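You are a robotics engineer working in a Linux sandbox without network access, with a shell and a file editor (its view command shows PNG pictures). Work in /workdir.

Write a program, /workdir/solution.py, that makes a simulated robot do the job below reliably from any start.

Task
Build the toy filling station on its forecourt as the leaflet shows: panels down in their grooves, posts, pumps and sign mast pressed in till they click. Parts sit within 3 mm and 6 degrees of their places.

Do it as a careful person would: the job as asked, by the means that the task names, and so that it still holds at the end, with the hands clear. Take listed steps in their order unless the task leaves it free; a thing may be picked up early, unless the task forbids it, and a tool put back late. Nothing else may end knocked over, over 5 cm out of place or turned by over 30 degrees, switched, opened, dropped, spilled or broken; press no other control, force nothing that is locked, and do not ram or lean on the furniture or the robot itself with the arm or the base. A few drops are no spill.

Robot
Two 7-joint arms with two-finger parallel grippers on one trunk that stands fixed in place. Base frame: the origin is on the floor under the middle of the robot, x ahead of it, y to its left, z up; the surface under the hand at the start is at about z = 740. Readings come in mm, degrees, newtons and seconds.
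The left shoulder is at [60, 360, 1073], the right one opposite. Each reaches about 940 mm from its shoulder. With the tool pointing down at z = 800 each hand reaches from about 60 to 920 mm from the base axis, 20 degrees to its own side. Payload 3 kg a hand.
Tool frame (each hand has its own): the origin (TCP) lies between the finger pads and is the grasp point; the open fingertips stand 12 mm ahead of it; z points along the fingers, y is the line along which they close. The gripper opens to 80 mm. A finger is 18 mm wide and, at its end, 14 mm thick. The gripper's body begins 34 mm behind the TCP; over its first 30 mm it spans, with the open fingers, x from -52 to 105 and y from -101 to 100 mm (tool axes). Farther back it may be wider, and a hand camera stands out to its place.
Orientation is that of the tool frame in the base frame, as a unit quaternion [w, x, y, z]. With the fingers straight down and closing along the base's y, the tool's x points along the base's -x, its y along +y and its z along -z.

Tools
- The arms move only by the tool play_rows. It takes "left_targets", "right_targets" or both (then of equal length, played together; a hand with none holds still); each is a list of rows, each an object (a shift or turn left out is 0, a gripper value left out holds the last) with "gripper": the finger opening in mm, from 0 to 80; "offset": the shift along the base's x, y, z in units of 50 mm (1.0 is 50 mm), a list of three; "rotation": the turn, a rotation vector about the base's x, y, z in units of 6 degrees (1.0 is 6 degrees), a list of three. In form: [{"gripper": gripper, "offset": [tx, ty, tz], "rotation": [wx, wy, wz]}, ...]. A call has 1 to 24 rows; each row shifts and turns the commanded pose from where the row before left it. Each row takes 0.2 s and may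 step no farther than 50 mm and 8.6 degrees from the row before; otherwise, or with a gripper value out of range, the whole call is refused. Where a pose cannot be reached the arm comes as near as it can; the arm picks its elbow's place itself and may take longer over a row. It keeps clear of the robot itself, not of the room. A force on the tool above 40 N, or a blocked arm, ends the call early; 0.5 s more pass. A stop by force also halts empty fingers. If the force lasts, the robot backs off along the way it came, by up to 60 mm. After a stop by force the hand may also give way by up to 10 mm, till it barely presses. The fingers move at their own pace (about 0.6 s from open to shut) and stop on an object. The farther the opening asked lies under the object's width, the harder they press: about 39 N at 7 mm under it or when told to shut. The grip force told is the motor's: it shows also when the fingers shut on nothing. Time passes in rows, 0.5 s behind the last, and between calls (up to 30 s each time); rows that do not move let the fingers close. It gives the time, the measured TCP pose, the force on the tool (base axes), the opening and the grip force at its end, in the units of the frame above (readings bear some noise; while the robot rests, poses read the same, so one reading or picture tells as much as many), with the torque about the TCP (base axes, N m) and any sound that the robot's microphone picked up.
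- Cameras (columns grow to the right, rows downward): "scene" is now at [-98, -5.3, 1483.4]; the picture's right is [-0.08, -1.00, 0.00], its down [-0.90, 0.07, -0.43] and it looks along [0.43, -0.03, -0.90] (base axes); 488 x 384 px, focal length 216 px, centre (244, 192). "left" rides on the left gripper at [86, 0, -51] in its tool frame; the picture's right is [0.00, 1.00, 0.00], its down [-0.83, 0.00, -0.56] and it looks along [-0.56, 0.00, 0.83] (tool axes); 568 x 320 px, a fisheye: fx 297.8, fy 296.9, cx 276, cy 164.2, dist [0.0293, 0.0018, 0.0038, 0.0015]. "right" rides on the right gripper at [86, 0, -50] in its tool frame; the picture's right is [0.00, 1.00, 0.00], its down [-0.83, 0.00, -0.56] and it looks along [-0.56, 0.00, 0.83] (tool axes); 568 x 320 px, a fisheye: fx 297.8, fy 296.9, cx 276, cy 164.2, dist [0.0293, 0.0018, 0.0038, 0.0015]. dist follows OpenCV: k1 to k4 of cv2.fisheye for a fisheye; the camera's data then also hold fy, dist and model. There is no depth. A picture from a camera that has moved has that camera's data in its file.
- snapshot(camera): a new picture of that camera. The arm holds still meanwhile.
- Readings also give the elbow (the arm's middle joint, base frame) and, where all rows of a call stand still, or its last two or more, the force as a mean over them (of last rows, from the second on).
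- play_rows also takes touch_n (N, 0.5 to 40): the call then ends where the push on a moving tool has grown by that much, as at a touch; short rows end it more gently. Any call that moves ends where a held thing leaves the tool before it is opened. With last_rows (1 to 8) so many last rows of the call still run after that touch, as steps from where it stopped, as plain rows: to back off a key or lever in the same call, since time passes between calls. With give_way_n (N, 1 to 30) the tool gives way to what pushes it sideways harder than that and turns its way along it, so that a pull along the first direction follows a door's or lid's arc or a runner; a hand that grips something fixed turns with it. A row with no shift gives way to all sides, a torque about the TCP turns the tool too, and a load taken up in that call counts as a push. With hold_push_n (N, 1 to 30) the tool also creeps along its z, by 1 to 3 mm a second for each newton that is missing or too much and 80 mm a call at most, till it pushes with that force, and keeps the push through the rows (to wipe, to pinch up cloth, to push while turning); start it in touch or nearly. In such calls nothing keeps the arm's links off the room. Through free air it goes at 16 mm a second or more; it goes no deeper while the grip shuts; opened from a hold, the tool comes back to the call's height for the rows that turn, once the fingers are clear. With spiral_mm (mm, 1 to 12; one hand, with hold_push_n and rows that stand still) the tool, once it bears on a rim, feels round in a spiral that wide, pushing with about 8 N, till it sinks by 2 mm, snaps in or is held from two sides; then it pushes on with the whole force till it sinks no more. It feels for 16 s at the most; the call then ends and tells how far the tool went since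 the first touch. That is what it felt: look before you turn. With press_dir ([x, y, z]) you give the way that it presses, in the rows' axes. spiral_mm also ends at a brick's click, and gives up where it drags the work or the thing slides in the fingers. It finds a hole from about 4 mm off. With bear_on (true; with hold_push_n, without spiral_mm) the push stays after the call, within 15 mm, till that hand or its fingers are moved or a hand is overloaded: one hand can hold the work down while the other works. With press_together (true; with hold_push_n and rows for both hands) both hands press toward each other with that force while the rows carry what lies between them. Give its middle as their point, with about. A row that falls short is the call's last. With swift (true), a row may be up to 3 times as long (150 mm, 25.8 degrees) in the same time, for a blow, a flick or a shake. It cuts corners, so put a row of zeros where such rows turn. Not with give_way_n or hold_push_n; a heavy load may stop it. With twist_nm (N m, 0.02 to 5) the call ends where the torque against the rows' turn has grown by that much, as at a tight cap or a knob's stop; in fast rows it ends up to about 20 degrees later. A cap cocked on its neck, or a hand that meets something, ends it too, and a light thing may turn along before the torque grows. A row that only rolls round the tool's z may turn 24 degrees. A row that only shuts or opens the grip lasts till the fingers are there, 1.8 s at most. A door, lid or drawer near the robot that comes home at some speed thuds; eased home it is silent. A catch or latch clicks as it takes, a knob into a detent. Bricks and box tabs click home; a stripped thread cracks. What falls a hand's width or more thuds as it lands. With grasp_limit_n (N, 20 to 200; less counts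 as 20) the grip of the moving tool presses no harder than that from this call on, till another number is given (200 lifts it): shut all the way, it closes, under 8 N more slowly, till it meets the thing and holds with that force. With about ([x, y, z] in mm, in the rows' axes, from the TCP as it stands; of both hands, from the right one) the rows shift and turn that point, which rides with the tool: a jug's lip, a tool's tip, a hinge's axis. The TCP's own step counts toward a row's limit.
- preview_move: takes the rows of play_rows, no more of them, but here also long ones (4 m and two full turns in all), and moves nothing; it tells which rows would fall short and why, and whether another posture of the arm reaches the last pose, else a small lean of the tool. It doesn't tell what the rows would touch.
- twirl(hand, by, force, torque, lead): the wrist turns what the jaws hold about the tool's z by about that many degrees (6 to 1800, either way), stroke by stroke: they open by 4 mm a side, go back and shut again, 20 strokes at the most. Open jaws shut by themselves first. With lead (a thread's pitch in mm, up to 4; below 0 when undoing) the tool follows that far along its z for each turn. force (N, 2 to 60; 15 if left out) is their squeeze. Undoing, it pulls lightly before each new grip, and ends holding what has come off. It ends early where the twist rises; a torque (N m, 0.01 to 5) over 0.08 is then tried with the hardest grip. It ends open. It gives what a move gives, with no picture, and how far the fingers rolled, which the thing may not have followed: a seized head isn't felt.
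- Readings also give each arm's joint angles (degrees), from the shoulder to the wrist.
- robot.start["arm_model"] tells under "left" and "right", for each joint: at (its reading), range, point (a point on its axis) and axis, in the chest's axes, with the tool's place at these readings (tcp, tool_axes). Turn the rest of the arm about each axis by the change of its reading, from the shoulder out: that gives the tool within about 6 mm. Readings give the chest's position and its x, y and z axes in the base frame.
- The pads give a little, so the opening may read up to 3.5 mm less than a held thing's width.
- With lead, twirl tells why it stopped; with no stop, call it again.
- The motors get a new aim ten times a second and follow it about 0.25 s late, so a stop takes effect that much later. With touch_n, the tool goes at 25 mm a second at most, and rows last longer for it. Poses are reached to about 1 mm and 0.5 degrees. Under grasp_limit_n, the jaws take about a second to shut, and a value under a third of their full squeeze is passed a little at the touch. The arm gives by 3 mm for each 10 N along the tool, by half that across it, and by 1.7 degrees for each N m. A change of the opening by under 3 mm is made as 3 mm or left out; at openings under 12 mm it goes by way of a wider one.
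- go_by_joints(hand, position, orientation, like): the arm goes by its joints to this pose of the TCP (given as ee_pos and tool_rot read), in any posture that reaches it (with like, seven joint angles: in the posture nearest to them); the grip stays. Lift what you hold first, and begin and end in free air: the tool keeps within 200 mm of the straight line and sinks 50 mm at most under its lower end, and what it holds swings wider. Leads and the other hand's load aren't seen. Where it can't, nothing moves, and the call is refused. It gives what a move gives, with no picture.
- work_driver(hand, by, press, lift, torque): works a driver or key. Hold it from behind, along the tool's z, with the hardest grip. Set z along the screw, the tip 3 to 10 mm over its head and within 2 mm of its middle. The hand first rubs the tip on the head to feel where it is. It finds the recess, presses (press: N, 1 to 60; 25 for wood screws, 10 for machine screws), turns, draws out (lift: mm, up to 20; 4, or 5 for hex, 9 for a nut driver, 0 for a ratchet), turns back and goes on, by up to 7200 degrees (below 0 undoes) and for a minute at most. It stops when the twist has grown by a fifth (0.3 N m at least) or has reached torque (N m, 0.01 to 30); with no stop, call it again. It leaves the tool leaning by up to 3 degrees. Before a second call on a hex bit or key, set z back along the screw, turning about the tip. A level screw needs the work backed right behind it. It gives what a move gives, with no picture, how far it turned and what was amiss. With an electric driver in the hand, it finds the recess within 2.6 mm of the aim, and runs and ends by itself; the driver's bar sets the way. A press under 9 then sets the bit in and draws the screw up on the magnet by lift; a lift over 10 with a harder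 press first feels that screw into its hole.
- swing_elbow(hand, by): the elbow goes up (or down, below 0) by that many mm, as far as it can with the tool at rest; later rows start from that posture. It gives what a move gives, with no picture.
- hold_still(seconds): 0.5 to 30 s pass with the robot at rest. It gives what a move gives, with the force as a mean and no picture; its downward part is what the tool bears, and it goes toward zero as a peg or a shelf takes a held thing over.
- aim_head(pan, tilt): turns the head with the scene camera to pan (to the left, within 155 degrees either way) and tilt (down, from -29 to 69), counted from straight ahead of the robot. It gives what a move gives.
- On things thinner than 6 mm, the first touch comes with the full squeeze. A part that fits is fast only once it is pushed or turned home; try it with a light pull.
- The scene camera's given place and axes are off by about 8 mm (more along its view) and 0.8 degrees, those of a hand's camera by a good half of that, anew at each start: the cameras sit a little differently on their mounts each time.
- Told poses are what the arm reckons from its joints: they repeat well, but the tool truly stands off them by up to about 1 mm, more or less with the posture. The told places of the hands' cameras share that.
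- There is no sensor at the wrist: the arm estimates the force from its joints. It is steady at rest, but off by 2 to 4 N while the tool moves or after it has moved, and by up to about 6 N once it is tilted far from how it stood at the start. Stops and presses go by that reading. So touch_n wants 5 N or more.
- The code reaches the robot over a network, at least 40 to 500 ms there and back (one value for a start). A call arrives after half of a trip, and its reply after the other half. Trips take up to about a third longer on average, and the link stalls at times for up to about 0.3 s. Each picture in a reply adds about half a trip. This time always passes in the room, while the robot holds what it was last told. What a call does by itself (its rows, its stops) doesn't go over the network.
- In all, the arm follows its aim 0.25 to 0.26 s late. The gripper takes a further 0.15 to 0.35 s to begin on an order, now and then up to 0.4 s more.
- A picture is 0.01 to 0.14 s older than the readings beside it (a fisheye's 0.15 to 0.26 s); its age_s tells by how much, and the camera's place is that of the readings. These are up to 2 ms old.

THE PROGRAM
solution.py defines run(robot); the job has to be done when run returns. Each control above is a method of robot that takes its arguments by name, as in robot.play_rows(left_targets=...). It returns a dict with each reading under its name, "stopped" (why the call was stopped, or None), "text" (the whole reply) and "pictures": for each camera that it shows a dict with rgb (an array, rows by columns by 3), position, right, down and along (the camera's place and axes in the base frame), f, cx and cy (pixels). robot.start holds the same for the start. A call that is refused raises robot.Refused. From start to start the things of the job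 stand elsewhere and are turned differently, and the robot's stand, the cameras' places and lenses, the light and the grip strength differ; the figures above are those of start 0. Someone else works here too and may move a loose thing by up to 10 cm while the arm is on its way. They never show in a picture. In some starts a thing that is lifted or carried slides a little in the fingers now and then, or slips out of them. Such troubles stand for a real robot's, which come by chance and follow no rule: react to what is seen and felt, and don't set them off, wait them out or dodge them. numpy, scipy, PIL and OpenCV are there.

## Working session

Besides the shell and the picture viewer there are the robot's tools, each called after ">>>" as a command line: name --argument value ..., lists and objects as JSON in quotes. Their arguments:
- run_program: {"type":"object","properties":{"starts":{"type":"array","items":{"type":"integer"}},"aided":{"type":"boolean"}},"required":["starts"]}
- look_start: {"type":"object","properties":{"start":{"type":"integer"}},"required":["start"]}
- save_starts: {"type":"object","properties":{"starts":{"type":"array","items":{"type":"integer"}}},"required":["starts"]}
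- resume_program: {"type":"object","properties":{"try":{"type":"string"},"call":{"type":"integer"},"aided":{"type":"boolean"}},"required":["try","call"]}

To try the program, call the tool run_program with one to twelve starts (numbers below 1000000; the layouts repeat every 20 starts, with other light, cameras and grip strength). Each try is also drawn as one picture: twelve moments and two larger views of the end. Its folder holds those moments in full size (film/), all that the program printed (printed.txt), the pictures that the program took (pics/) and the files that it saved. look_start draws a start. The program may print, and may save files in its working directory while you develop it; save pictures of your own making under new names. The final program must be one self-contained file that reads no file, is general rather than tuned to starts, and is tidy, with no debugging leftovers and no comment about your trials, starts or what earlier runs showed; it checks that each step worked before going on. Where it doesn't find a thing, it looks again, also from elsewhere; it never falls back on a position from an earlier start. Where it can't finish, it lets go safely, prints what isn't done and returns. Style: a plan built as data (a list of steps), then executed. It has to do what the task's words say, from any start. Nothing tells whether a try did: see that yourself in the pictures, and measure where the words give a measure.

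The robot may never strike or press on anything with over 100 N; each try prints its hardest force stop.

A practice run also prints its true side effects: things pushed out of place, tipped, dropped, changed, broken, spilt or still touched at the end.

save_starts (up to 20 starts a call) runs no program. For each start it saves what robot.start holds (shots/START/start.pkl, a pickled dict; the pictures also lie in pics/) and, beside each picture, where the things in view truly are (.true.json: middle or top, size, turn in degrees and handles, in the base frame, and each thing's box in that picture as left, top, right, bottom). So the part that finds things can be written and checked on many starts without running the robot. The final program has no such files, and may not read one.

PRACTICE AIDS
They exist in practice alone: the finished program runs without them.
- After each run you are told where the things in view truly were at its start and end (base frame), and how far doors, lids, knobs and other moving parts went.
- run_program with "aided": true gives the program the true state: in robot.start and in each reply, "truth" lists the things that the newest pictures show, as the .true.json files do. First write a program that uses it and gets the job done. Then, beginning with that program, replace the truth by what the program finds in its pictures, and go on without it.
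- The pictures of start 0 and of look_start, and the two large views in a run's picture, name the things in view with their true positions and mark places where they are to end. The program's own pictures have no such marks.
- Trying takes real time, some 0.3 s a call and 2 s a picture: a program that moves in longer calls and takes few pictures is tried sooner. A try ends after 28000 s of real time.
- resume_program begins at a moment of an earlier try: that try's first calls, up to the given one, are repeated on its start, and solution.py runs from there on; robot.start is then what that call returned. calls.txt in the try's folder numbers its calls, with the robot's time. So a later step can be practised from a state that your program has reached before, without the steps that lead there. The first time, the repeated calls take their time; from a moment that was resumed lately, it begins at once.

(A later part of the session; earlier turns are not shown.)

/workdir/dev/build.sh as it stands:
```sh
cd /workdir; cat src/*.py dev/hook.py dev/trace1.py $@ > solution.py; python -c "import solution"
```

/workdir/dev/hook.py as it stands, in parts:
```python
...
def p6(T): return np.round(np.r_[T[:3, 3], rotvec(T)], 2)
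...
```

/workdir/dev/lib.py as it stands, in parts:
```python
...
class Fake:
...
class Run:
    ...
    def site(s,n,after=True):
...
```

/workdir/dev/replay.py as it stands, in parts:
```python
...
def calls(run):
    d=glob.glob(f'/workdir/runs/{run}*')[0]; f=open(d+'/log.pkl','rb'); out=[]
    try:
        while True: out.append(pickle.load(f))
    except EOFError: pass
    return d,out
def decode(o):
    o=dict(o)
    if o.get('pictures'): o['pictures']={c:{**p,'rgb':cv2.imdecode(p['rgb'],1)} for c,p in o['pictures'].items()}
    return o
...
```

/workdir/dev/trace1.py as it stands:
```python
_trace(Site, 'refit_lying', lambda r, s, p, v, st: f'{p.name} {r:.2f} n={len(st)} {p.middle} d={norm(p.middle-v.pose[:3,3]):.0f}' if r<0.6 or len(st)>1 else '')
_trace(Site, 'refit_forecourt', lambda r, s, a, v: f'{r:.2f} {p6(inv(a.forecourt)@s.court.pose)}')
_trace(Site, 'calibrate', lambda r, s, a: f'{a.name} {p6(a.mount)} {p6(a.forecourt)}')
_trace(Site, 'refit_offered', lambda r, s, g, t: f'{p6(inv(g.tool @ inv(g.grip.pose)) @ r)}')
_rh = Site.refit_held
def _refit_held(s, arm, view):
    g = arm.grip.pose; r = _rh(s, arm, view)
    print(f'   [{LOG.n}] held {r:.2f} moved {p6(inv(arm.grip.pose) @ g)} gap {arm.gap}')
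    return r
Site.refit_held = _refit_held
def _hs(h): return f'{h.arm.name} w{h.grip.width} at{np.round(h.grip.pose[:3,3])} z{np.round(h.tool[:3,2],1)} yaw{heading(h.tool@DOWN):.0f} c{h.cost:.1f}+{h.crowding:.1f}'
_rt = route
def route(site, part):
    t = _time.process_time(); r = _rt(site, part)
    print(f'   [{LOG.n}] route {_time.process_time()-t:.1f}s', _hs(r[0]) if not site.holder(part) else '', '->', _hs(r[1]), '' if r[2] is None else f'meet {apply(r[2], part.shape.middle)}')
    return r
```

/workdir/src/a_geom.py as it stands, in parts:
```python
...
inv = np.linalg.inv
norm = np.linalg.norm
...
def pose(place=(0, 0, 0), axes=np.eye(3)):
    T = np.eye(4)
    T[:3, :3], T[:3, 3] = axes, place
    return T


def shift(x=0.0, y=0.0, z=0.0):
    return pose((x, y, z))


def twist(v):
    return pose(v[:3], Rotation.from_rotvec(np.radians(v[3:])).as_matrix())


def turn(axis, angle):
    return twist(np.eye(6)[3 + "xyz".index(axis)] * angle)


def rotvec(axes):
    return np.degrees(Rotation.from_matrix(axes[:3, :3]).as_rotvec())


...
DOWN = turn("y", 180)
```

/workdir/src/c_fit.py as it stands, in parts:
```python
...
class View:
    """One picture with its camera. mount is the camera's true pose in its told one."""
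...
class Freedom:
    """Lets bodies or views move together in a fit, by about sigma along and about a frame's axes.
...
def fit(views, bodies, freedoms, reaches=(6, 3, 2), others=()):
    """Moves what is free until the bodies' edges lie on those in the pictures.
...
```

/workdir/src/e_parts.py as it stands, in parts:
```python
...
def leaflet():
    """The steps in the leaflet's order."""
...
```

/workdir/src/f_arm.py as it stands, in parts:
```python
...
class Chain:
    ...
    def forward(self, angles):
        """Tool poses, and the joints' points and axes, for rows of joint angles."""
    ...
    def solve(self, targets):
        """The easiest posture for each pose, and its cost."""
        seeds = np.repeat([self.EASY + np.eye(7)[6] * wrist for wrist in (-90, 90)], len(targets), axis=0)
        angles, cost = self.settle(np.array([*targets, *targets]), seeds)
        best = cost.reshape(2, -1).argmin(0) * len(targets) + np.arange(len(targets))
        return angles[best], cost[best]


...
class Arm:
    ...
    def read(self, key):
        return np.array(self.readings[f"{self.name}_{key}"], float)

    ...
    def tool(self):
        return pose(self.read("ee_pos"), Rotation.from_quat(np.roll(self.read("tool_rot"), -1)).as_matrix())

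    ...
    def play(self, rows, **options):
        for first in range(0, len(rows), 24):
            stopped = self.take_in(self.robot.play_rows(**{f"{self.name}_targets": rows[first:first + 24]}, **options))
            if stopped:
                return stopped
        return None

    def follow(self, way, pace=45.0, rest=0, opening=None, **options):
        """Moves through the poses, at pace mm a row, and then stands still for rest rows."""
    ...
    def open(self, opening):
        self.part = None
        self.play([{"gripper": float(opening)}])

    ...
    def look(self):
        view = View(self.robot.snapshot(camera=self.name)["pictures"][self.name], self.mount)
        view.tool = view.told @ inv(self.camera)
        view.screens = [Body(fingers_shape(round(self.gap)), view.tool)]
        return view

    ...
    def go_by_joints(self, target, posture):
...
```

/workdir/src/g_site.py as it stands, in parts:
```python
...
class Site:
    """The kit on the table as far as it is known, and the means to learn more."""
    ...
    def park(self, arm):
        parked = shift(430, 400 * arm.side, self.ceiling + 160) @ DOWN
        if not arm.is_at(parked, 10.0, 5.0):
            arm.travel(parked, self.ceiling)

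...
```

```bash
cd /workdir && cat > /tmp/a.py <<'E'
exec(open('/workdir/dev/lib.py').read())
d,log=RP.calls('010'); st=RP.decode(log[0][2]); site=Site(Fake(st),leaflet())
aim={a.name:a.tool for a in site.arms}
for i,(n,kw,o) in enumerate(log):
    if n=='snapshot' and kw['camera']!='scene':
        h=kw['camera']; a=site.left if h=='left' else site.right
        p=RP.decode(o)['pictures'][h]; T=View(p).told@inv(a.camera); A=aim[h]
        F=a.chain.forward(a.read('joint angles')[None])[0][0]
        if i<78 or 100<i<130: print(i,h[0],'view-read',np.round(T[:3,3]-a.tool[:3,3],1),np.round(rotvec(T@inv(a.tool)),2),'view-aim',np.round(T[:3,3]-A[:3,3],1),np.round(rotvec(T@inv(A)),2),'fk-aim',np.round(F[:3,3]-A[:3,3],1),np.round(rotvec(F@inv(A)),2))
    if n!='play_rows': continue
    h='left' if 'left_targets' in kw else 'right'; rows=kw[h+'_targets']; a=site.left if h=='left' else site.right
    A=aim[h]; A0=A
    for r in rows:
        A=pose(A[:3,3]+np.array(r.get('offset',[0,0,0]))*50, Rotation.from_rotvec(np.radians(np.array(r.get('rotation',[0,0,0]))*6)).as_matrix()@A[:3,:3])
    a.readings.update(o)
    if o['stopped']: A=a.tool
    aim[h]=A
print({k:v for k,v in p.items() if k!='rgb'}); print(log[109][2]['text']); print(list(log[109][2].keys()))
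E
python /tmp/a.py
```

```text
9 l view-read [ 0.2 -0.  -0.6] [0.02 0.07 0.02] view-aim [ 0.1  0.5 -0.1] [ 0.03 -0.12  0.05] fk-aim [-0.1  1.2 -0.3] [ 0.12 -0.13  0.13]
12 l view-read [0.2 0.1 0. ] [-0.05  0.05  0.06] view-aim [0.2 0.6 0.3] [ 0.13  0.15 -0.19] fk-aim [-0.4  1.   0.1] [ 0.17  0.15 -0.23]
15 l view-read [ 0.  -0.1 -0.1] [0.04 0.03 0.03] view-aim [-0.1  0.6  0.2] [-0.01 -0.07 -0.09] fk-aim [-0.2  1.2  0.1] [-0.03 -0.07 -0.01]
18 l view-read [ 0.4  0.  -0.1] [ 0.02  0.09 -0.1 ] view-aim [0.4 1.7 0.6] [ 0.14 -0.24  0.02] fk-aim [-0.2  1.5  0.6] [ 0.13 -0.2   0.08]
21 l view-read [-0.1 -0.3  0.1] [ 0.05  0.06 -0.06] view-aim [0.6 0.7 0.6] [ 0.13  0.12 -0.15] fk-aim [0.4 1.  0.3] [ 0.13  0.07 -0.12]
24 l view-read [-0.2 -0.  -0.2] [ 0.01  0.04 -0.06] view-aim [-0.   0.9  0.2] [0.35 0.05 0.26] fk-aim [0.3 1.1 0.4] [ 0.25 -0.08  0.27]
29 r view-read [ 0.3 -0.   0. ] [0.01 0.04 0.01] view-aim [-0.7 -0.6  0.1] [-0.03  0.19 -0.07] fk-aim [-1.3 -0.3  0.4] [-0.01  0.21 -0.03]
32 r view-read [-0.4 -0.2 -0. ] [ 0.02  0.09 -0.04] view-aim [-0.6  0.1  0.6] [-0.   -0.19  0.22] fk-aim [-0.1  0.1  0.9] [-0.02 -0.21  0.19]
35 r view-read [-0.2 -0.   0.2] [ 0.    0.11 -0.06] view-aim [-1.2 -0.7  0.8] [-0.03 -0.05 -0.12] fk-aim [-1.3 -0.3  0.3] [-0.06 -0.1   0.02]
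38 r view-read [-0.3  0.1 -0.2] [ 0.01 -0.04 -0.02] view-aim [-1.9 -0.9 -0.2] [-0.13 -0.17  0.14] fk-aim [-1.1 -1.5  0.4] [-0.16 -0.2   0.09]
41 r view-read [-0.6  0.5 -0.2] [ 0.16 -0.04 -0.07] view-aim [-2.1  0.2 -0.5] [0.39 0.05 0.05] fk-aim [-1.9  0.  -0.3] [0.33 0.1  0.14]
44 r view-read [ 0.1  0.2 -0. ] [-0.1  -0.02  0.08] view-aim [-1.7 -1.1 -1.2] [ 0.1  -0.18 -0.2 ] fk-aim [-2.3 -0.6 -1. ] [ 0.12 -0.09 -0.18]
47 r view-read [ 0.1 -0.  -0.1] [ 0.03 -0.02  0.03] view-aim [-1.3 -0.9 -0.6] [-0.05 -0.25  0.06] fk-aim [-1.4 -0.5 -0.2] [-0.   -0.28  0.17]
50 r view-read [ 0.1  0.  -0.6] [-0.03  0.06 -0.09] view-aim [-1.5 -0.6 -0.9] [-0.24 -0.11  0.33] fk-aim [-1.7  0.2 -0.1] [-0.19 -0.17  0.39]
55 l view-read [0.5 0.1 0. ] [-0.08  0.04 -0.02] view-aim [ 0.1  0.7 -0.2] [-0.15  0.29  0.05] fk-aim [0.1 1.3 0.1] [-0.13  0.18  0.17]
60 r view-read [ 0.1 -0.  -0.4] [0.01 0.03 0.06] view-aim [-2.3 -0.9 -1. ] [-0.12 -0.21 -0.25] fk-aim [-2.2 -1.1 -0.3] [-0.08 -0.24 -0.23]
65 l view-read [ 0.  -0.1  0.2] [ 0.02  0.03 -0.13] view-aim [-0.3  0.8  0.3] [-0.12  0.07 -0.19] fk-aim [0.1 1.2 0.5] [-0.15 -0.05 -0.11]
72 l view-read [-0.1 -0.4 -0.3] [ 0.01  0.06 -0.01] view-aim [-0.9  0.7  0.2] [-0.03 -0.14  0.16] fk-aim [-0.8  0.9  0.5] [-0.06 -0.22  0.14]
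75 l view-read [ 0.2 -0.1 -0.2] [-0.01  0.05 -0.05] view-aim [0.  1.4 0.5] [-0.16  0.16 -0.26] fk-aim [0.2 1.3 0.9] [-0.19  0.05 -0.25]
102 l view-read [ 0.1 -0.  -0.1] [0.07 0.1  0.05] view-aim [-0.2  0.1 -0.3] [-0.18  0.08  0.12] fk-aim [-0.3 -0.3 -0.1] [-0.22  0.01  0.17]
105 l view-read [ 0.1  0.2 -0.3] [-0.05  0.09  0.01] view-aim [ 0.  -0.2 -0.7] [-0.14  0.09 -0.13] fk-aim [-0.3  0.  -1. ] [-0.13  0.1  -0.18]
116 l view-read [ 0.4  0.2 -0.1] [ 0.01  0.1  -0.09] view-aim [ 0.1 -0.4 -1. ] [-0.33  0.25 -0.09] fk-aim [-0.5 -0.4 -0.7] [-0.37  0.26 -0.04]
119 l view-read [-0.1 -0.1  0.1] [ 0.08  0.03 -0.02] view-aim [-0.3 -0.7 -1.2] [-0.11  0.04  0.18] fk-aim [-0.3 -0.7 -1.2] [-0.11 -0.03  0.18]
126 l view-read [ 0.5 -0.1  0.1] [-0.02  0.06 -0.09] view-aim [ 0.1 -0.8 -0.4] [-0.03  0.11  0.3 ] fk-aim [-0.8 -1.  -0.4] [-0.01  0.12  0.21]
129 l view-read [ 0.1 -0.   0. ] [-0.01 -0.    0.08] view-aim [ 0.2 -0.4 -0.9] [-0.3   0.03  0.22] fk-aim [-0.1 -0.3 -1.1] [-0.3  -0.01  0.28]
{'position': array([610.3, -95.7, 927.4]), 'right': array([-0.0039, -1.    ,  0.0023]), 'down': array([-0.8254,  0.0046,  0.5644]), 'along': array([-0.5644,  0.0003, -0.8254]), 'f': 297.8, 'cx': 276.0, 'cy': 164.2, 'fy': 296.9, 'dist': array([0.0293, 0.0018, 0.0038, 0.0015]), 'model': 'fisheye', 'age_s': 0.242}
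t: 184.6
left_ee_pos: [581.0, 19.8, 822.4]
left_tool_rot: [-0.09, -0.002, 0.996, 0.006]
left_ft_force: [-1.6, -0.2, 3.3]
left_wrist_torque: [-0.15, 0.11, -0.06]
left_finger_gap: 15.6
left_grip_force: 42.9
left_joint angles: [20.1, 37.5, 13.1, 102.6, -4.1, 50.0, 34.3]
left_elbow: [294.2, 254.2, 1275.2]
right_ee_pos: [430.9, -399.7, 1036.1]
right_tool_rot: [0.003, -0.002, 1.0, -0.003]
right_ft_force: [0.0, 0.2, 0.4]
right_wrist_torque: [0.05, 0.04, -0.07]
right_finger_gap: 80.0
right_grip_force: 0.1
right_joint angles: [-5.1, -28.9, -0.9, 152.9, -0.8, 55.7, -5.6]
right_elbow: [-20.0, -353.8, 1389.9]
left joints allow a turn about the tool's z of: [270.0, -120.0]
chest position: [0.0, 0.0, 1073.1]
chest axes: [[1.0, 0.0, 0.0], [0.0, 1.0, 0.0], [0.0, 0.0, 1.0]]
head pan, tilt: [0.0, 55.0]
['stopped', 'text', 't', 'left_ee_pos', 'left_tool_rot', 'left_ft_force', 'left_wrist_torque', 'left_finger_gap', 'left_grip_force', 'left_joint angles', 'left_elbow', 'right_ee_pos', 'right_tool_rot', 'right_ft_force', 'right_wrist_torque', 'right_finger_gap', 'right_grip_force', 'right_joint angles', 'right_elbow', "left joints allow a turn about the tool's z of", 'chest position', 'chest axes', 'head pan, tilt', 'truth', 'pictures']
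```

```bash
cd /workdir && cat > dev/x1.py <<'E'
def _run(robot):
    site = Site(robot, leaflet()); a = site.left
    for b in site.arms: site.park(b)
    T = shift(530, 60, 850) @ DOWN
    (q,), _ = a.chain.solve([T])
    t0 = a.readings['t']; print(a.go_by_joints(shift(z=80) @ T, q), a.readings['t'] - t0, p6(inv(T) @ a.tool), q, a.read('joint angles'))
    a.follow([T], pace=20, rest=2); aim = a.look().tool
    rng = np.random.default_rng(0)
    for i in range(26):
        d = [(0, 0, -3), (0.3, 0, -3), (0, 0, 6), (0.2, 0.2, 0), (0, 0, 0), (0, 0, -1), (-0.5, -0.2, 1)][i % 7]
        row = {'offset': (np.array(d) / 50).tolist()}
        if i >= 21: row['rotation'] = [0.001 * (-1) ** i, 0, 0]
        a.play([row, {}] if i % 2 else [row], **({'touch_n': 12} if 14 <= i < 21 and any(d) else {}))
        aim = shift(*d) @ aim; v = a.look().tool
        print(i, d, 'view', v[:3, 3] - aim[:3, 3], rotvec(v @ inv(aim)), 'read', a.tool[:3, 3] - aim[:3, 3], 'F', a.read('ft_force'))
    for T in (shift(480, -180, 980) @ turn('z', -90) @ turn('y', 45) @ DOWN, shift(430, 400, 1030) @ DOWN):
        (q,), _ = a.chain.solve([T])
        t0 = a.readings['t']; print(a.go_by_joints(T, q), a.readings['t'] - t0, p6(inv(T) @ a.tool), q, a.read('joint angles'))
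        print(a.readings['text'][-300:])
E
sh dev/build.sh dev/x1.py
```

```text
(no output)
```

>>> run_program --starts '[4]' --aided true

```text
start 4: the program ran to its end; ended at 52 s after 61 calls; force stops 0; side effects: none; picture: runs/011_start4/film.png
truly, at the start (base frame, mm): red door panel middle [500.0, 200.0, 782.0], turned -90.0 degrees; blue window panel middle [500.0, 300.0, 782.0], turned -90.0 degrees; yellow wall panel middle [585.0, 200.0, 782.0], turned -90.0 degrees; red shop roof middle [552.0, -426.0, 762.0], turned 14.0 degrees; black toy ramp middle [360.0, -260.0, 758.0], turned 97.0 degrees; grooved post middle [410.0, 175.0, 792.0], turned -90.0 degrees; grooved post middle [410.0, 230.0, 792.0], turned -90.0 degrees; grooved post middle [410.0, 285.0, 792.0], turned -90.0 degrees; grooved post middle [410.0, 340.0, 792.0], turned -90.0 degrees; red toy fuel pump middle [336.0, -138.0, 758.0], turned 95.0 degrees; green toy fuel pump middle [553.0, -204.0, 758.0], turned -86.0 degrees; yellow sign mast middle [454.0, -191.0, 755.0], turned -134.0 degrees; toy forecourt middle [505.0, -16.0, 755.0], turned -90.0 degrees; filling station kit board middle [490.0, -30.0, 752.0], turned -90.0 degrees; filling station leaflet middle [800.0, -83.0, 873.0], turned -83.0 degrees
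truly, at the end (base frame, mm): red door panel middle [500.0, 200.0, 782.0], turned -90.0 degrees; blue window panel middle [500.0, 300.0, 782.0], turned -90.0 degrees; yellow wall panel middle [585.0, 200.0, 782.0], turned -90.0 degrees; red shop roof middle [552.0, -426.0, 762.0], turned 14.0 degrees; black toy ramp middle [360.0, -260.0, 758.0], turned 97.0 degrees; grooved post middle [410.0, 175.0, 792.0], turned -90.0 degrees; grooved post middle [410.0, 230.0, 792.0], turned -90.0 degrees; grooved post middle [410.0, 285.0, 792.0], turned -90.0 degrees; grooved post middle [410.0, 340.0, 792.0], turned -90.0 degrees; red toy fuel pump middle [336.0, -138.0, 758.0], turned 95.0 degrees; green toy fuel pump middle [553.0, -204.0, 758.0], turned -86.0 degrees; yellow sign mast middle [454.0, -191.0, 755.0], turned -134.0 degrees; blue plug middle [537.0, 662.0, 746.0], turned -90.0 degrees; blue lead middle [420.0, 685.0, 742.0]; blue plug middle [537.0, 708.0, 746.0], turned -90.0 degrees; red t-shirt middle [783.0, 452.0, 772.0], its own corners (two of the hem, then the upper outer ends) [[704.0, 447.0, 741.0], [776.0, 456.0, 741.0], [832.0, 353.0, 741.0], [728.0, 528.0, 741.0]], the middle of its top edge [866.0, 430.0, 745.0], 20% lying open

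11 (0, 0, 0) view [ 0.2  -0.36 -0.91] [0.01 0.   0.02] read [ 0.25 -0.45 -0.66] F [-0.2  0.1  0.3]
12 (0, 0, -1) view [ 0.18 -0.28 -0.74] [-0.    0.02  0.01] read [ 0.25 -0.25 -1.06] F [0.2 0.  0.6]
13 (-0.5, -0.2, 1) view [ 0.6  -0.18 -0.8 ] [-0.01 -0.    0.02] read [ 0.55 -0.05 -0.66] F [-0.1  0.6  0. ]
14 (0, 0, -3) view [ 0.7  -0.18 -0.3 ] [-0.   -0.    0.01] read [ 0.75 -0.15 -0.06] F [-1.6 -0.6  1.6]
15 (0.3, 0, -3) view [ 0.2  -0.29 -0.41] [-0.01  0.    0.01] read [ 0.35 -0.15 -0.06] F [-2.1 -1.3  0.6]
16 (0, 0, 6) view [ 0.08 -0.28 -0.54] [0.   0.03 0.01] read [ 0.15 -0.05 -0.76] F [ 0.  -1.3  0.1]
17 (0.2, 0.2, 0) view [-0.01 -0.59 -0.32] [-0.    0.01  0.01] read [-0.05 -0.35 -0.46] F [ 0.1 -1.3  0.1]
18 (0, 0, 0) view [-0.01 -0.6  -0.32] [-0.    0.01  0.  ] read [-0.05 -0.35 -0.46] F [ 0.  -1.3  0.1]
19 (0, 0, -1) view [ 0.1 -0.4 -0.5] [-0.02 -0.    0.01] read [ 0.15 -0.35 -0.36] F [ 0.5 -0.8  0.7]
20 (-0.5, -0.2, 1) view [ 0.59 -0.17 -0.31] [-0.    0.01  0.02] read [ 0.65 -0.25 -0.46] F [-0.4 -0.1  0.7]
21 (0, 0, -3) view [ 0.49 -0.08 -0.22] [-0.01  0.01  0.02] read [ 0.55 -0.15 -0.36] F [0.5 0.7 1.4]
22 (0.3, 0, -3) view [ 0.29 -0.3  -0.12] [-0.01  0.01  0.01] read [ 0.15 -0.05 -0.06] F [-0.5 -1.5  1.7]
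23 (0, 0, 6) view [-0.01 -0.29 -0.52] [-0.02  0.02  0.01] read [ 0.05  0.05 -0.56] F [ 1.2 -1.   1.2]
24 (0.2, 0.2, 0) view [-0.21 -0.5  -0.51] [-0.02  0.01  0.01] read [-0.05 -0.15 -0.46] F [ 1.3 -1.   1.2]
25 (0, 0, 0) view [-0.21 -0.5  -0.51] [-0.02  0.01  0.01] read [-0.05 -0.15 -0.46] F [ 1.  -1.1  1.2]
it found no way there; nothing moved 0.0 [ 77.64  50.6  261.06  34.93 -35.27 -85.04] [ 68.16  69.92 -31.08  35.     0.02 122.29 -43.23] [ 30.8  21.7   1.8 125.7  -1.5  32.5  33.7]
e: 0.1
right_joint angles: [-1.4, -28.6, -4.5, 153.5, -3.0, 55.1, -3.3]
right_elbow: [-19.0, -364.9, 1390.1]
left joints allow a turn about the tool's z of: [280.0, -120.0]
chest position: [0.0, 0.0, 1073.1]
chest axes: [[1.0, 0.0, 0.0], [0.0, 1.0, 0.0], [0.0, 0.0, 1.0]]
head pan, tilt: [-3.5, 53.4]
None 2.8000000000000043 [-0.1   0.1  -0.6   0.23 -0.23 -0.  ] [-13.91 -28.56   7.67 153.39   4.46  55.03  -9.75] [-13.7 -28.6   7.4 153.4   4.6  55.   -9.9]
7]
right_finger_gap: 80.0
right_grip_force: 0.0
right_joint angles: [-1.4, -28.6, -4.5, 153.5, -3.0, 55.1, -3.3]
right_elbow: [-19.0, -364.9, 1390.1]
chest position: [-0.1, -0.1, 1073.1]
chest axes: [[1.0, 0.0002, 0.0001], [-0.0002, 1.0, 0.0001], [-0.0001, -0.0001, 1.0]]
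head pan, tilt: [-3.5, 53.4]
calls 60 cpu 1
```

```bash
cd /workdir && head -13 runs/011_start4/printed.txt; python - <<'E'
exec(open('/workdir/dev/lib.py').read())
d,log=RP.calls('011')
print([ (i,c[0]) for i,c in enumerate(log[:10])])
for i in (5,6): print(log[i][2]['left_ee_pos'],log[i][2]['left_tool_rot'],log[i][2]['left_joint angles'])
E
```

```text
None 2.8000000000000007 [  0.4    0.7  -79.8    0.     0.11   0.  ] [ 22.77  22.     9.5  125.67  -6.57  32.77  37.1 ] [ 30.6  12.4   1.9 125.   -0.5  42.7  32.8]
0 (0, 0, -3) view [ 0.98  0.04 -0.54] [0.01 0.02 0.02] read [ 0.95  0.05 -0.36] F [ 0.6 -0.4  2.4]
1 (0.3, 0, -3) view [ 0.5 -0.2  0.1] [ 0. -0.  0.] read [ 0.35 -0.05  0.44] F [-0.5  0.4  3.5]
2 (0, 0, 6) view [ 0.38 -0.19 -0.44] [0.01 0.02 0.  ] read [ 0.55  0.15 -0.46] F [-1.  -0.6  2.9]
3 (0.2, 0.2, 0) view [ 0.19 -0.4  -0.42] [ 0.01  0.02 -0.  ] read [ 0.45 -0.15 -0.36] F [-1.  -0.6  2.9]
4 (0, 0, 0) view [ 0.19 -0.4  -0.42] [ 0.01  0.02 -0.  ] read [ 0.45 -0.15 -0.36] F [-1.  -0.5  2.8]
5 (0, 0, -1) view [ 0.39 -0.25 -0.41] [0.01 0.01 0.03] read [ 0.35 -0.05 -0.76] F [0.1 0.5 1.1]
6 (-0.5, -0.2, 1) view [ 0.89 -0.27 -0.52] [0.01 0.02 0.02] read [ 0.65 -0.15 -0.46] F [-0.3  0.   0.9]
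7 (0, 0, -3) view [ 0.78 -0.39  0.07] [-0.02  0.02  0.01] read [ 0.65 -0.05  0.24] F [ 0.1 -0.6  0. ]
8 (0.3, 0, -3) view [ 0.51 -0.3  -0.19] [-0.01 -0.01  0.01] read [ 0.45 -0.15 -0.16] F [ 1.8 -1.   2.9]
9 (0, 0, 6) view [ 0.39 -0.16 -0.92] [0.01 0.01 0.02] read [ 0.45 -0.25 -0.76] F [-0.1  0.1  0.3]
10 (0.2, 0.2, 0) view [ 0.2  -0.36 -0.91] [0.01 0.   0.02] read [ 0.25 -0.45 -0.66] F [-0.1  0.   0.3]
11 (0, 0, 0) view [ 0.2  -0.36 -0.91] [0.01 0.   0.02] read [ 0.25 -0.45 -0.66] F [-0.2  0.1  0.3]
[(0, 'start'), (1, 'play_rows'), (2, 'play_rows'), (3, 'play_rows'), (4, 'play_rows'), (5, 'go_by_joints'), (6, 'play_rows'), (7, 'snapshot'), (8, 'play_rows'), (9, 'snapshot')]
[529.6, 60.7, 929.8] [-0.001, 0.0, 1.0, 0.0] [30.6, 12.4, 1.9, 125.0, -0.5, 42.7, 32.8]
[529.9, 59.4, 850.8] [0.002, 0.001, 1.0, 0.001] [30.9, 21.6, 1.7, 125.8, -1.5, 32.5, 33.7]
```

```bash
cd /workdir && cat > /tmp/a.py <<'E'
exec(open('/workdir/dev/lib.py').read())
for run in ('010','011'):
  d,log=RP.calls(run); st=RP.decode(log[0][2]); site=Site(Fake(st),leaflet())
  P={'left':[],'right':[]};V={'left':[],'right':[]}
  for i,(n,kw,o) in enumerate(log):
    if n=='snapshot' and kw['camera']!='scene':
        h=kw['camera']; a=site.left if h=='left' else site.right
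        p=o['pictures'][h]; u,_,v=np.linalg.svd(np.column_stack([p[k] for k in ("right", "down", "along")])); V[h].append(pose(p['position'],u@v)@inv(a.camera))
    if n!='play_rows': continue
    h='left' if 'left_targets' in kw else 'right'; a=site.left if h=='left' else site.right
    a.readings.update(o)
    if norm(a.read('ft_force'))<5: P[h].append(a.tool)
  for h in P:
    for nm,X in (('read',P[h]),('view',V[h])):
      if len(X)<5: continue
      X=np.array(X); print(run,h,nm,len(X),[(g,np.round(np.abs(np.exp(2j*np.pi*X[:,:3,3]/g).mean(0)),2).tolist()) for g in (0.5,1,1.5,2)],np.round(np.angle(np.exp(2j*np.pi*X[:,:3,3]).mean(0))/2/np.pi,2))
  if run=='010':
    for T in V['left'][:40]: print(np.round(T[:3,3],2),np.round(rotvec(T@inv(DOWN)),2),np.round(Rotation.from_matrix((T@inv(DOWN))[:3,:3]).as_euler('xyz',degrees=True),2),np.round(Rotation.from_matrix(T[:3,:3]).as_quat(),4))
E
python /tmp/a.py
```

```text
010 left read 207 [(0.5, [0.1, 0.07, 0.11]), (1, [0.08, 0.06, 0.05]), (1.5, [0.06, 0.04, 0.06]), (2, [0.08, 0.18, 0.04])] [-0.04 -0.39 -0.24]
010 left view 50 [(0.5, [0.1, 0.11, 0.21]), (1, [0.12, 0.09, 0.2]), (1.5, [0.14, 0.11, 0.13]), (2, [0.05, 0.16, 0.1])] [ 0.45  0.26 -0.32]
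010 right read 87 [(0.5, [0.19, 0.03, 0.05]), (1, [0.11, 0.0, 0.07]), (1.5, [0.08, 0.13, 0.1]), (2, [0.13, 0.06, 0.19])] [ 0.25 -0.25  0.01]
010 right view 23 [(0.5, [0.28, 0.2, 0.19]), (1, [0.14, 0.1, 0.14]), (1.5, [0.33, 0.2, 0.4]), (2, [0.26, 0.25, 0.24])] [-0.17  0.41  0.08]
[543.32 -10.41 967.72] [-0.1  29.98  0.26] [-0.04 29.98  0.25] [-0.0022  0.966  -0.0009 -0.2586]
[536.91 -20.62 908.55] [ 0.05 30.18 -0.07] [ 0.04 30.18 -0.06] [ 0.0006  0.9655  0.0005 -0.2603]
[445.44 -20.1  890.16] [ 0.04 -9.61 -0.21] [ 0.06 -9.61 -0.21] [0.0018 0.9965 0.0003 0.0838]
[489.36 -39.29 890.52] [-2.18  4.57 49.72] [-0.06  4.91 49.75] [-0.4203  0.9064 -0.0185 -0.0387]
[509.73 -17.28 891.08] [  2.81  15.2  -20.03] [  0.11  15.38 -20.14] [ 0.1734  0.9757  0.0243 -0.1316]
[503.86 -12.42 891.71] [  9.86  13.   -74.27] [ -0.05  15.19 -74.74] [ 0.6016  0.7878  0.0799 -0.1053]
[522.99 239.54 949.55] [-0.08 30.06  0.19] [-0.03 30.06  0.19] [-0.0017  0.9658 -0.0006 -0.2593]
[418.95 175.61 871.11] [-0.2  10.02 -1.62] [-0.34 10.01 -1.65] [ 0.0141  0.9961 -0.0017 -0.0873]
[409.73 175.42 892.71] [ 0.01 10.16  0.57] [ 0.06 10.16  0.58] [-0.005   0.9961  0.0001 -0.0885]
[579.72  91.36 847.78] [ 0.11 10.26  0.18] [ 0.12 10.26  0.19] [-0.0016  0.996   0.0009 -0.0894]
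[581.1   91.86 844.56] [ 0.13 10.28 -0.33] [ 0.11 10.28 -0.32] [ 0.0029  0.996   0.0012 -0.0896]
[588.18  92.29 873.55] [0.09 9.31 0.14] [0.1  9.31 0.15] [-0.0012  0.9967  0.0008 -0.0811]
[420.74 229.84 871.98] [ 0.15 10.41 -0.15] [ 0.13 10.41 -0.13] [ 0.0013  0.9959  0.0013 -0.0908]
[409.92 230.88 893.22] [-0.17 10.08  0.17] [-0.16 10.08  0.16] [-0.0015  0.9961 -0.0015 -0.0879]
[580.39  20.16 847.83] [ 0.18  9.84 -0.23] [ 0.16  9.84 -0.21] [ 0.002   0.9963  0.0016 -0.0858]
[590.4   20.23 874.5 ] [ 0.13 10.55  0.14] [ 0.15 10.55  0.15] [-0.0012  0.9958  0.0012 -0.0919]
[419.32 285.66 871.56] [0.19 9.9  0.33] [0.22 9.9  0.35] [-0.0029  0.9963  0.0017 -0.0863]
[409.7  285.83 893.76] [-0.13 10.28  0.25] [-0.11 10.28  0.25] [-0.0022  0.996  -0.0011 -0.0896]
[509.12  92.05 848.14] [ 0.22 10.44  0.31] [ 0.25 10.44  0.33] [-0.0027  0.9958  0.0019 -0.091 ]
[509.98  91.55 845.25] [ 0.25 10.74 -0.08] [ 0.25 10.74 -0.05] [ 0.0007  0.9956  0.0022 -0.0935]
[518.42  84.29 871.82] [2.17 9.81 0.44] [2.23 9.8  0.63] [-0.0038  0.9962  0.0189 -0.0855]
[420.49 340.38 871.61] [-0.19 10.47 -0.16] [-0.21 10.47 -0.18] [ 0.0014  0.9958 -0.0017 -0.0912]
[410.29 341.16 892.62] [-0.13 10.45  0.92] [-0.05 10.46  0.91] [-0.008   0.9958 -0.0011 -0.0911]
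[509.52  19.64 847.  ] [ 0.54 10.17  0.14] [ 0.56 10.17  0.19] [-0.0012  0.9961  0.0047 -0.0887]
[519.09  19.05 872.61] [ 0.67 10.01 -0.09] [ 0.67 10.02 -0.03] [ 0.0008  0.9962  0.0059 -0.0873]
[584.77 202.23 862.27] [  0.02   0.75 -89.95] [ -0.46   0.49 -89.95] [ 0.7068  0.7074  0.0002 -0.0059]
[585.53 199.69 882.42] [  0.02  -0.04 -90.41] [  0.04  -0.01 -90.41] [0.7096 0.7046 0.0002 0.0003]
[581.5   55.97 908.06] [ -0.43   0.37 -89.64] [ -0.51  -0.03 -89.64] [ 0.7049  0.7093 -0.0034 -0.0029]
[581.06  56.31 875.68] [  0.07  -0.05 -89.68] [  0.08   0.02 -89.68] [0.7051 0.7091 0.0006 0.0004]
[501.34 302.53 861.75] [ -0.12   0.17 -90.  ] [ -0.19   0.03 -90.  ] [ 0.7071  0.7071 -0.001  -0.0014]
[499.97 300.13 882.56] [ -0.53   0.58 -90.01] [ -0.7    0.03 -90.01] [ 0.7072  0.707  -0.0041 -0.0046]
[541.4   92.11 909.48] [0.52 2.85 0.57] [0.54 2.85 0.58] [-0.0049  0.9997  0.0046 -0.0249]
[538.61  93.1  908.19] [ 0.04 -0.59  0.51] [ 0.03 -0.59  0.51] [-0.0044  1.      0.0003  0.0052]
[534.11  92.41 878.29] [-0.51 -7.09  0.84] [-0.57 -7.08  0.88] [-0.0074  0.9981 -0.0045  0.0618]
[500.53 199.77 861.71] [ -0.01   0.32 -89.99] [ -0.21   0.2  -89.99] [ 0.707   0.7072 -0.0001 -0.0025]
[499.74 200.68 882.  ] [ -0.39   0.71 -90.3 ] [ -0.7   0.2 -90.3] [ 0.7089  0.7052 -0.003  -0.0056]
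[508.63  57.4  907.61] [ -0.29   0.28 -90.1 ] [ -0.37  -0.01 -90.1 ] [ 0.7077  0.7065 -0.0023 -0.0022]
[508.54  56.7  875.88] [  0.03   0.52 -89.66] [ -0.31   0.35 -89.66] [ 0.705   0.7092  0.0002 -0.0041]
[ 485.46 -117.69 1000.95] [-44.99   0.59  -0.52] [-45.     0.34  -0.69] [ 0.0044  0.9239 -0.3826 -0.005 ]
[ 487.16 -152.34  966.82] [-44.98   0.41  -0.05] [-44.98   0.35  -0.19] [ 0.0004  0.924  -0.3825 -0.0035]
011 left read 29 [(0.5, [0.03, 0.26, 0.15]), (1, [0.45, 0.72, 0.23]), (1.5, [0.72, 0.78, 0.39]), (2, [0.72, 0.89, 0.34])] [-0.17  0.38  0.27]
011 left view 27 [(0.5, [0.15, 0.36, 0.38]), (1, [0.46, 0.78, 0.25]), (1.5, [0.68, 0.9, 0.46]), (2, [0.8, 0.94, 0.31])] [-0.2   0.24  0.34]
```

```bash
cd /workdir && cat > /tmp/a.py <<'E'
exec(open('/workdir/dev/lib.py').read())
d,log=RP.calls('011'); st=RP.decode(log[0][2]); site=Site(Fake(st),leaflet()); a=site.left
a.mount=twist(np.array([4.21,-0.1,1.13,-0.07,0.1,0.75])); C=pose((505.2,-9.45,761.31),Rotation.from_rotvec(np.radians([0.02,0.16,-90.02])).as_matrix())
first=True; cmd=np.zeros(3)
for i,(n,kw,o) in enumerate(log):
    if n=='play_rows' and i>7: cmd=cmd+np.array(kw['left_targets'][0]['offset'])*50
    if n=='snapshot':
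        site.robot.snapshot=lambda camera: RP.decode(o); v=a.look(); site.court.pose=C
        s=fit([v],[site.court],[Freedom([site.court],(3,3,3,1,1,1) if first else (2,2,2,0,0,0))],(6,3,2,2))
        if first: C=site.court.pose; V0=v.tool[:3,3]; first=False
        dc=site.court.pose[:3,3]-C[:3,3]
        print(i,'cmd',np.round(cmd,1),'told',np.round(v.tool[:3,3]-V0,2),'court',np.round(dc,2),'true-cmd',np.round(v.tool[:3,3]-V0-dc-cmd,2),np.round(s[0][0],2))
E
python /tmp/a.py
```

```text
7 cmd [0. 0. 0.] told [0. 0. 0.] court [0. 0. 0.] true-cmd [0. 0. 0.] 0.96
9 cmd [ 0.  0. -3.] told [ 0.98  0.04 -3.54] court [-0.12  0.11  0.11] true-cmd [ 1.1  -0.08 -0.64] 0.96
11 cmd [ 0.3  0.  -6. ] told [ 0.8 -0.2 -5.9] court [-0.25 -0.03 -0.03] true-cmd [ 0.75 -0.17  0.13] 0.97
13 cmd [0.3 0.  0. ] told [ 0.68 -0.19 -0.44] court [-0.3  -0.09  0.28] true-cmd [ 0.68 -0.1  -0.72] 0.97
15 cmd [0.5 0.2 0. ] told [ 0.69 -0.2  -0.42] court [-0.42  0.02  0.13] true-cmd [ 0.61 -0.41 -0.55] 0.96
17 cmd [0.5 0.2 0. ] told [ 0.69 -0.2  -0.42] court [-0.47  0.02  0.14] true-cmd [ 0.65 -0.41 -0.56] 0.94
19 cmd [ 0.5  0.2 -1. ] told [ 0.89 -0.05 -1.41] court [-0.16  0.15  0.16] true-cmd [ 0.55 -0.4  -0.57] 0.96
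21 cmd [0. 0. 0.] told [ 0.89 -0.27 -0.52] court [-0.38 -0.03  0.09] true-cmd [ 1.27 -0.23 -0.62] 0.86
23 cmd [ 0.  0. -3.] told [ 0.78 -0.39 -2.93] court [-0.38 -0.17  0.19] true-cmd [ 1.16 -0.22 -0.12] 0.91
25 cmd [ 0.3  0.  -6. ] told [ 0.81 -0.3  -6.19] court [-0.13 -0.1  -0.14] true-cmd [ 0.64 -0.19 -0.05] 0.96
27 cmd [0.3 0.  0. ] told [ 0.69 -0.16 -0.92] court [-0.23 -0.   -0.19] true-cmd [ 0.62 -0.15 -0.72] 0.96
29 cmd [0.5 0.2 0. ] told [ 0.7  -0.16 -0.91] court [-0.27  0.05 -0.16] true-cmd [ 0.47 -0.4  -0.75] 0.95
31 cmd [0.5 0.2 0. ] told [ 0.7  -0.16 -0.91] court [-0.26  0.04 -0.16] true-cmd [ 0.45 -0.4  -0.74] 0.95
33 cmd [ 0.5  0.2 -1. ] told [ 0.68 -0.08 -1.74] court [-0.3   0.07  0.13] true-cmd [ 0.48 -0.35 -0.87] 0.96
35 cmd [0. 0. 0.] told [ 0.6  -0.18 -0.8 ] court [-0.32 -0.01 -0.05] true-cmd [ 0.92 -0.17 -0.75] 0.96
37 cmd [ 0.  0. -3.] told [ 0.7  -0.18 -3.3 ] court [-0.19  0.02 -0.02] true-cmd [ 0.89 -0.2  -0.28] 0.96
39 cmd [ 0.3  0.  -6. ] told [ 0.5  -0.29 -6.41] court [-0.5  -0.07 -0.12] true-cmd [ 0.7  -0.23 -0.29] 0.92
41 cmd [0.3 0.  0. ] told [ 0.38 -0.28 -0.54] court [-0.51 -0.09  0.24] true-cmd [ 0.58 -0.2  -0.78] 0.96
43 cmd [0.5 0.2 0. ] told [ 0.49 -0.39 -0.32] court [-0.33 -0.14  0.16] true-cmd [ 0.32 -0.45 -0.48] 0.96
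45 cmd [0.5 0.2 0. ] told [ 0.49 -0.4  -0.32] court [-0.41 -0.16  0.2 ] true-cmd [ 0.4  -0.44 -0.52] 0.92
47 cmd [ 0.5  0.2 -1. ] told [ 0.6 -0.2 -1.5] court [-0.21  0.03  0.03] true-cmd [ 0.31 -0.43 -0.53] 0.95
49 cmd [0. 0. 0.] told [ 0.59 -0.17 -0.31] court [-0.22  0.09  0.13] true-cmd [ 0.81 -0.26 -0.44] 0.95
51 cmd [ 0.  0. -3.] told [ 0.49 -0.08 -3.22] court [-0.34  0.2   0.06] true-cmd [ 0.83 -0.28 -0.28] 0.95
53 cmd [ 0.3  0.  -6. ] told [ 0.59 -0.3  -6.12] court [-0.1  -0.09  0.25] true-cmd [ 0.39 -0.2  -0.37] 0.93
55 cmd [0.3 0.  0. ] told [ 0.29 -0.29 -0.52] court [-0.27 -0.16  0.14] true-cmd [ 0.26 -0.14 -0.66] 0.96
57 cmd [0.5 0.2 0. ] told [ 0.29 -0.3  -0.51] court [-0.35 -0.08  0.02] true-cmd [ 0.15 -0.42 -0.53] 0.96
59 cmd [0.5 0.2 0. ] told [ 0.29 -0.3  -0.51] court [-0.35 -0.08  0.02] true-cmd [ 0.14 -0.42 -0.53] 0.96
```

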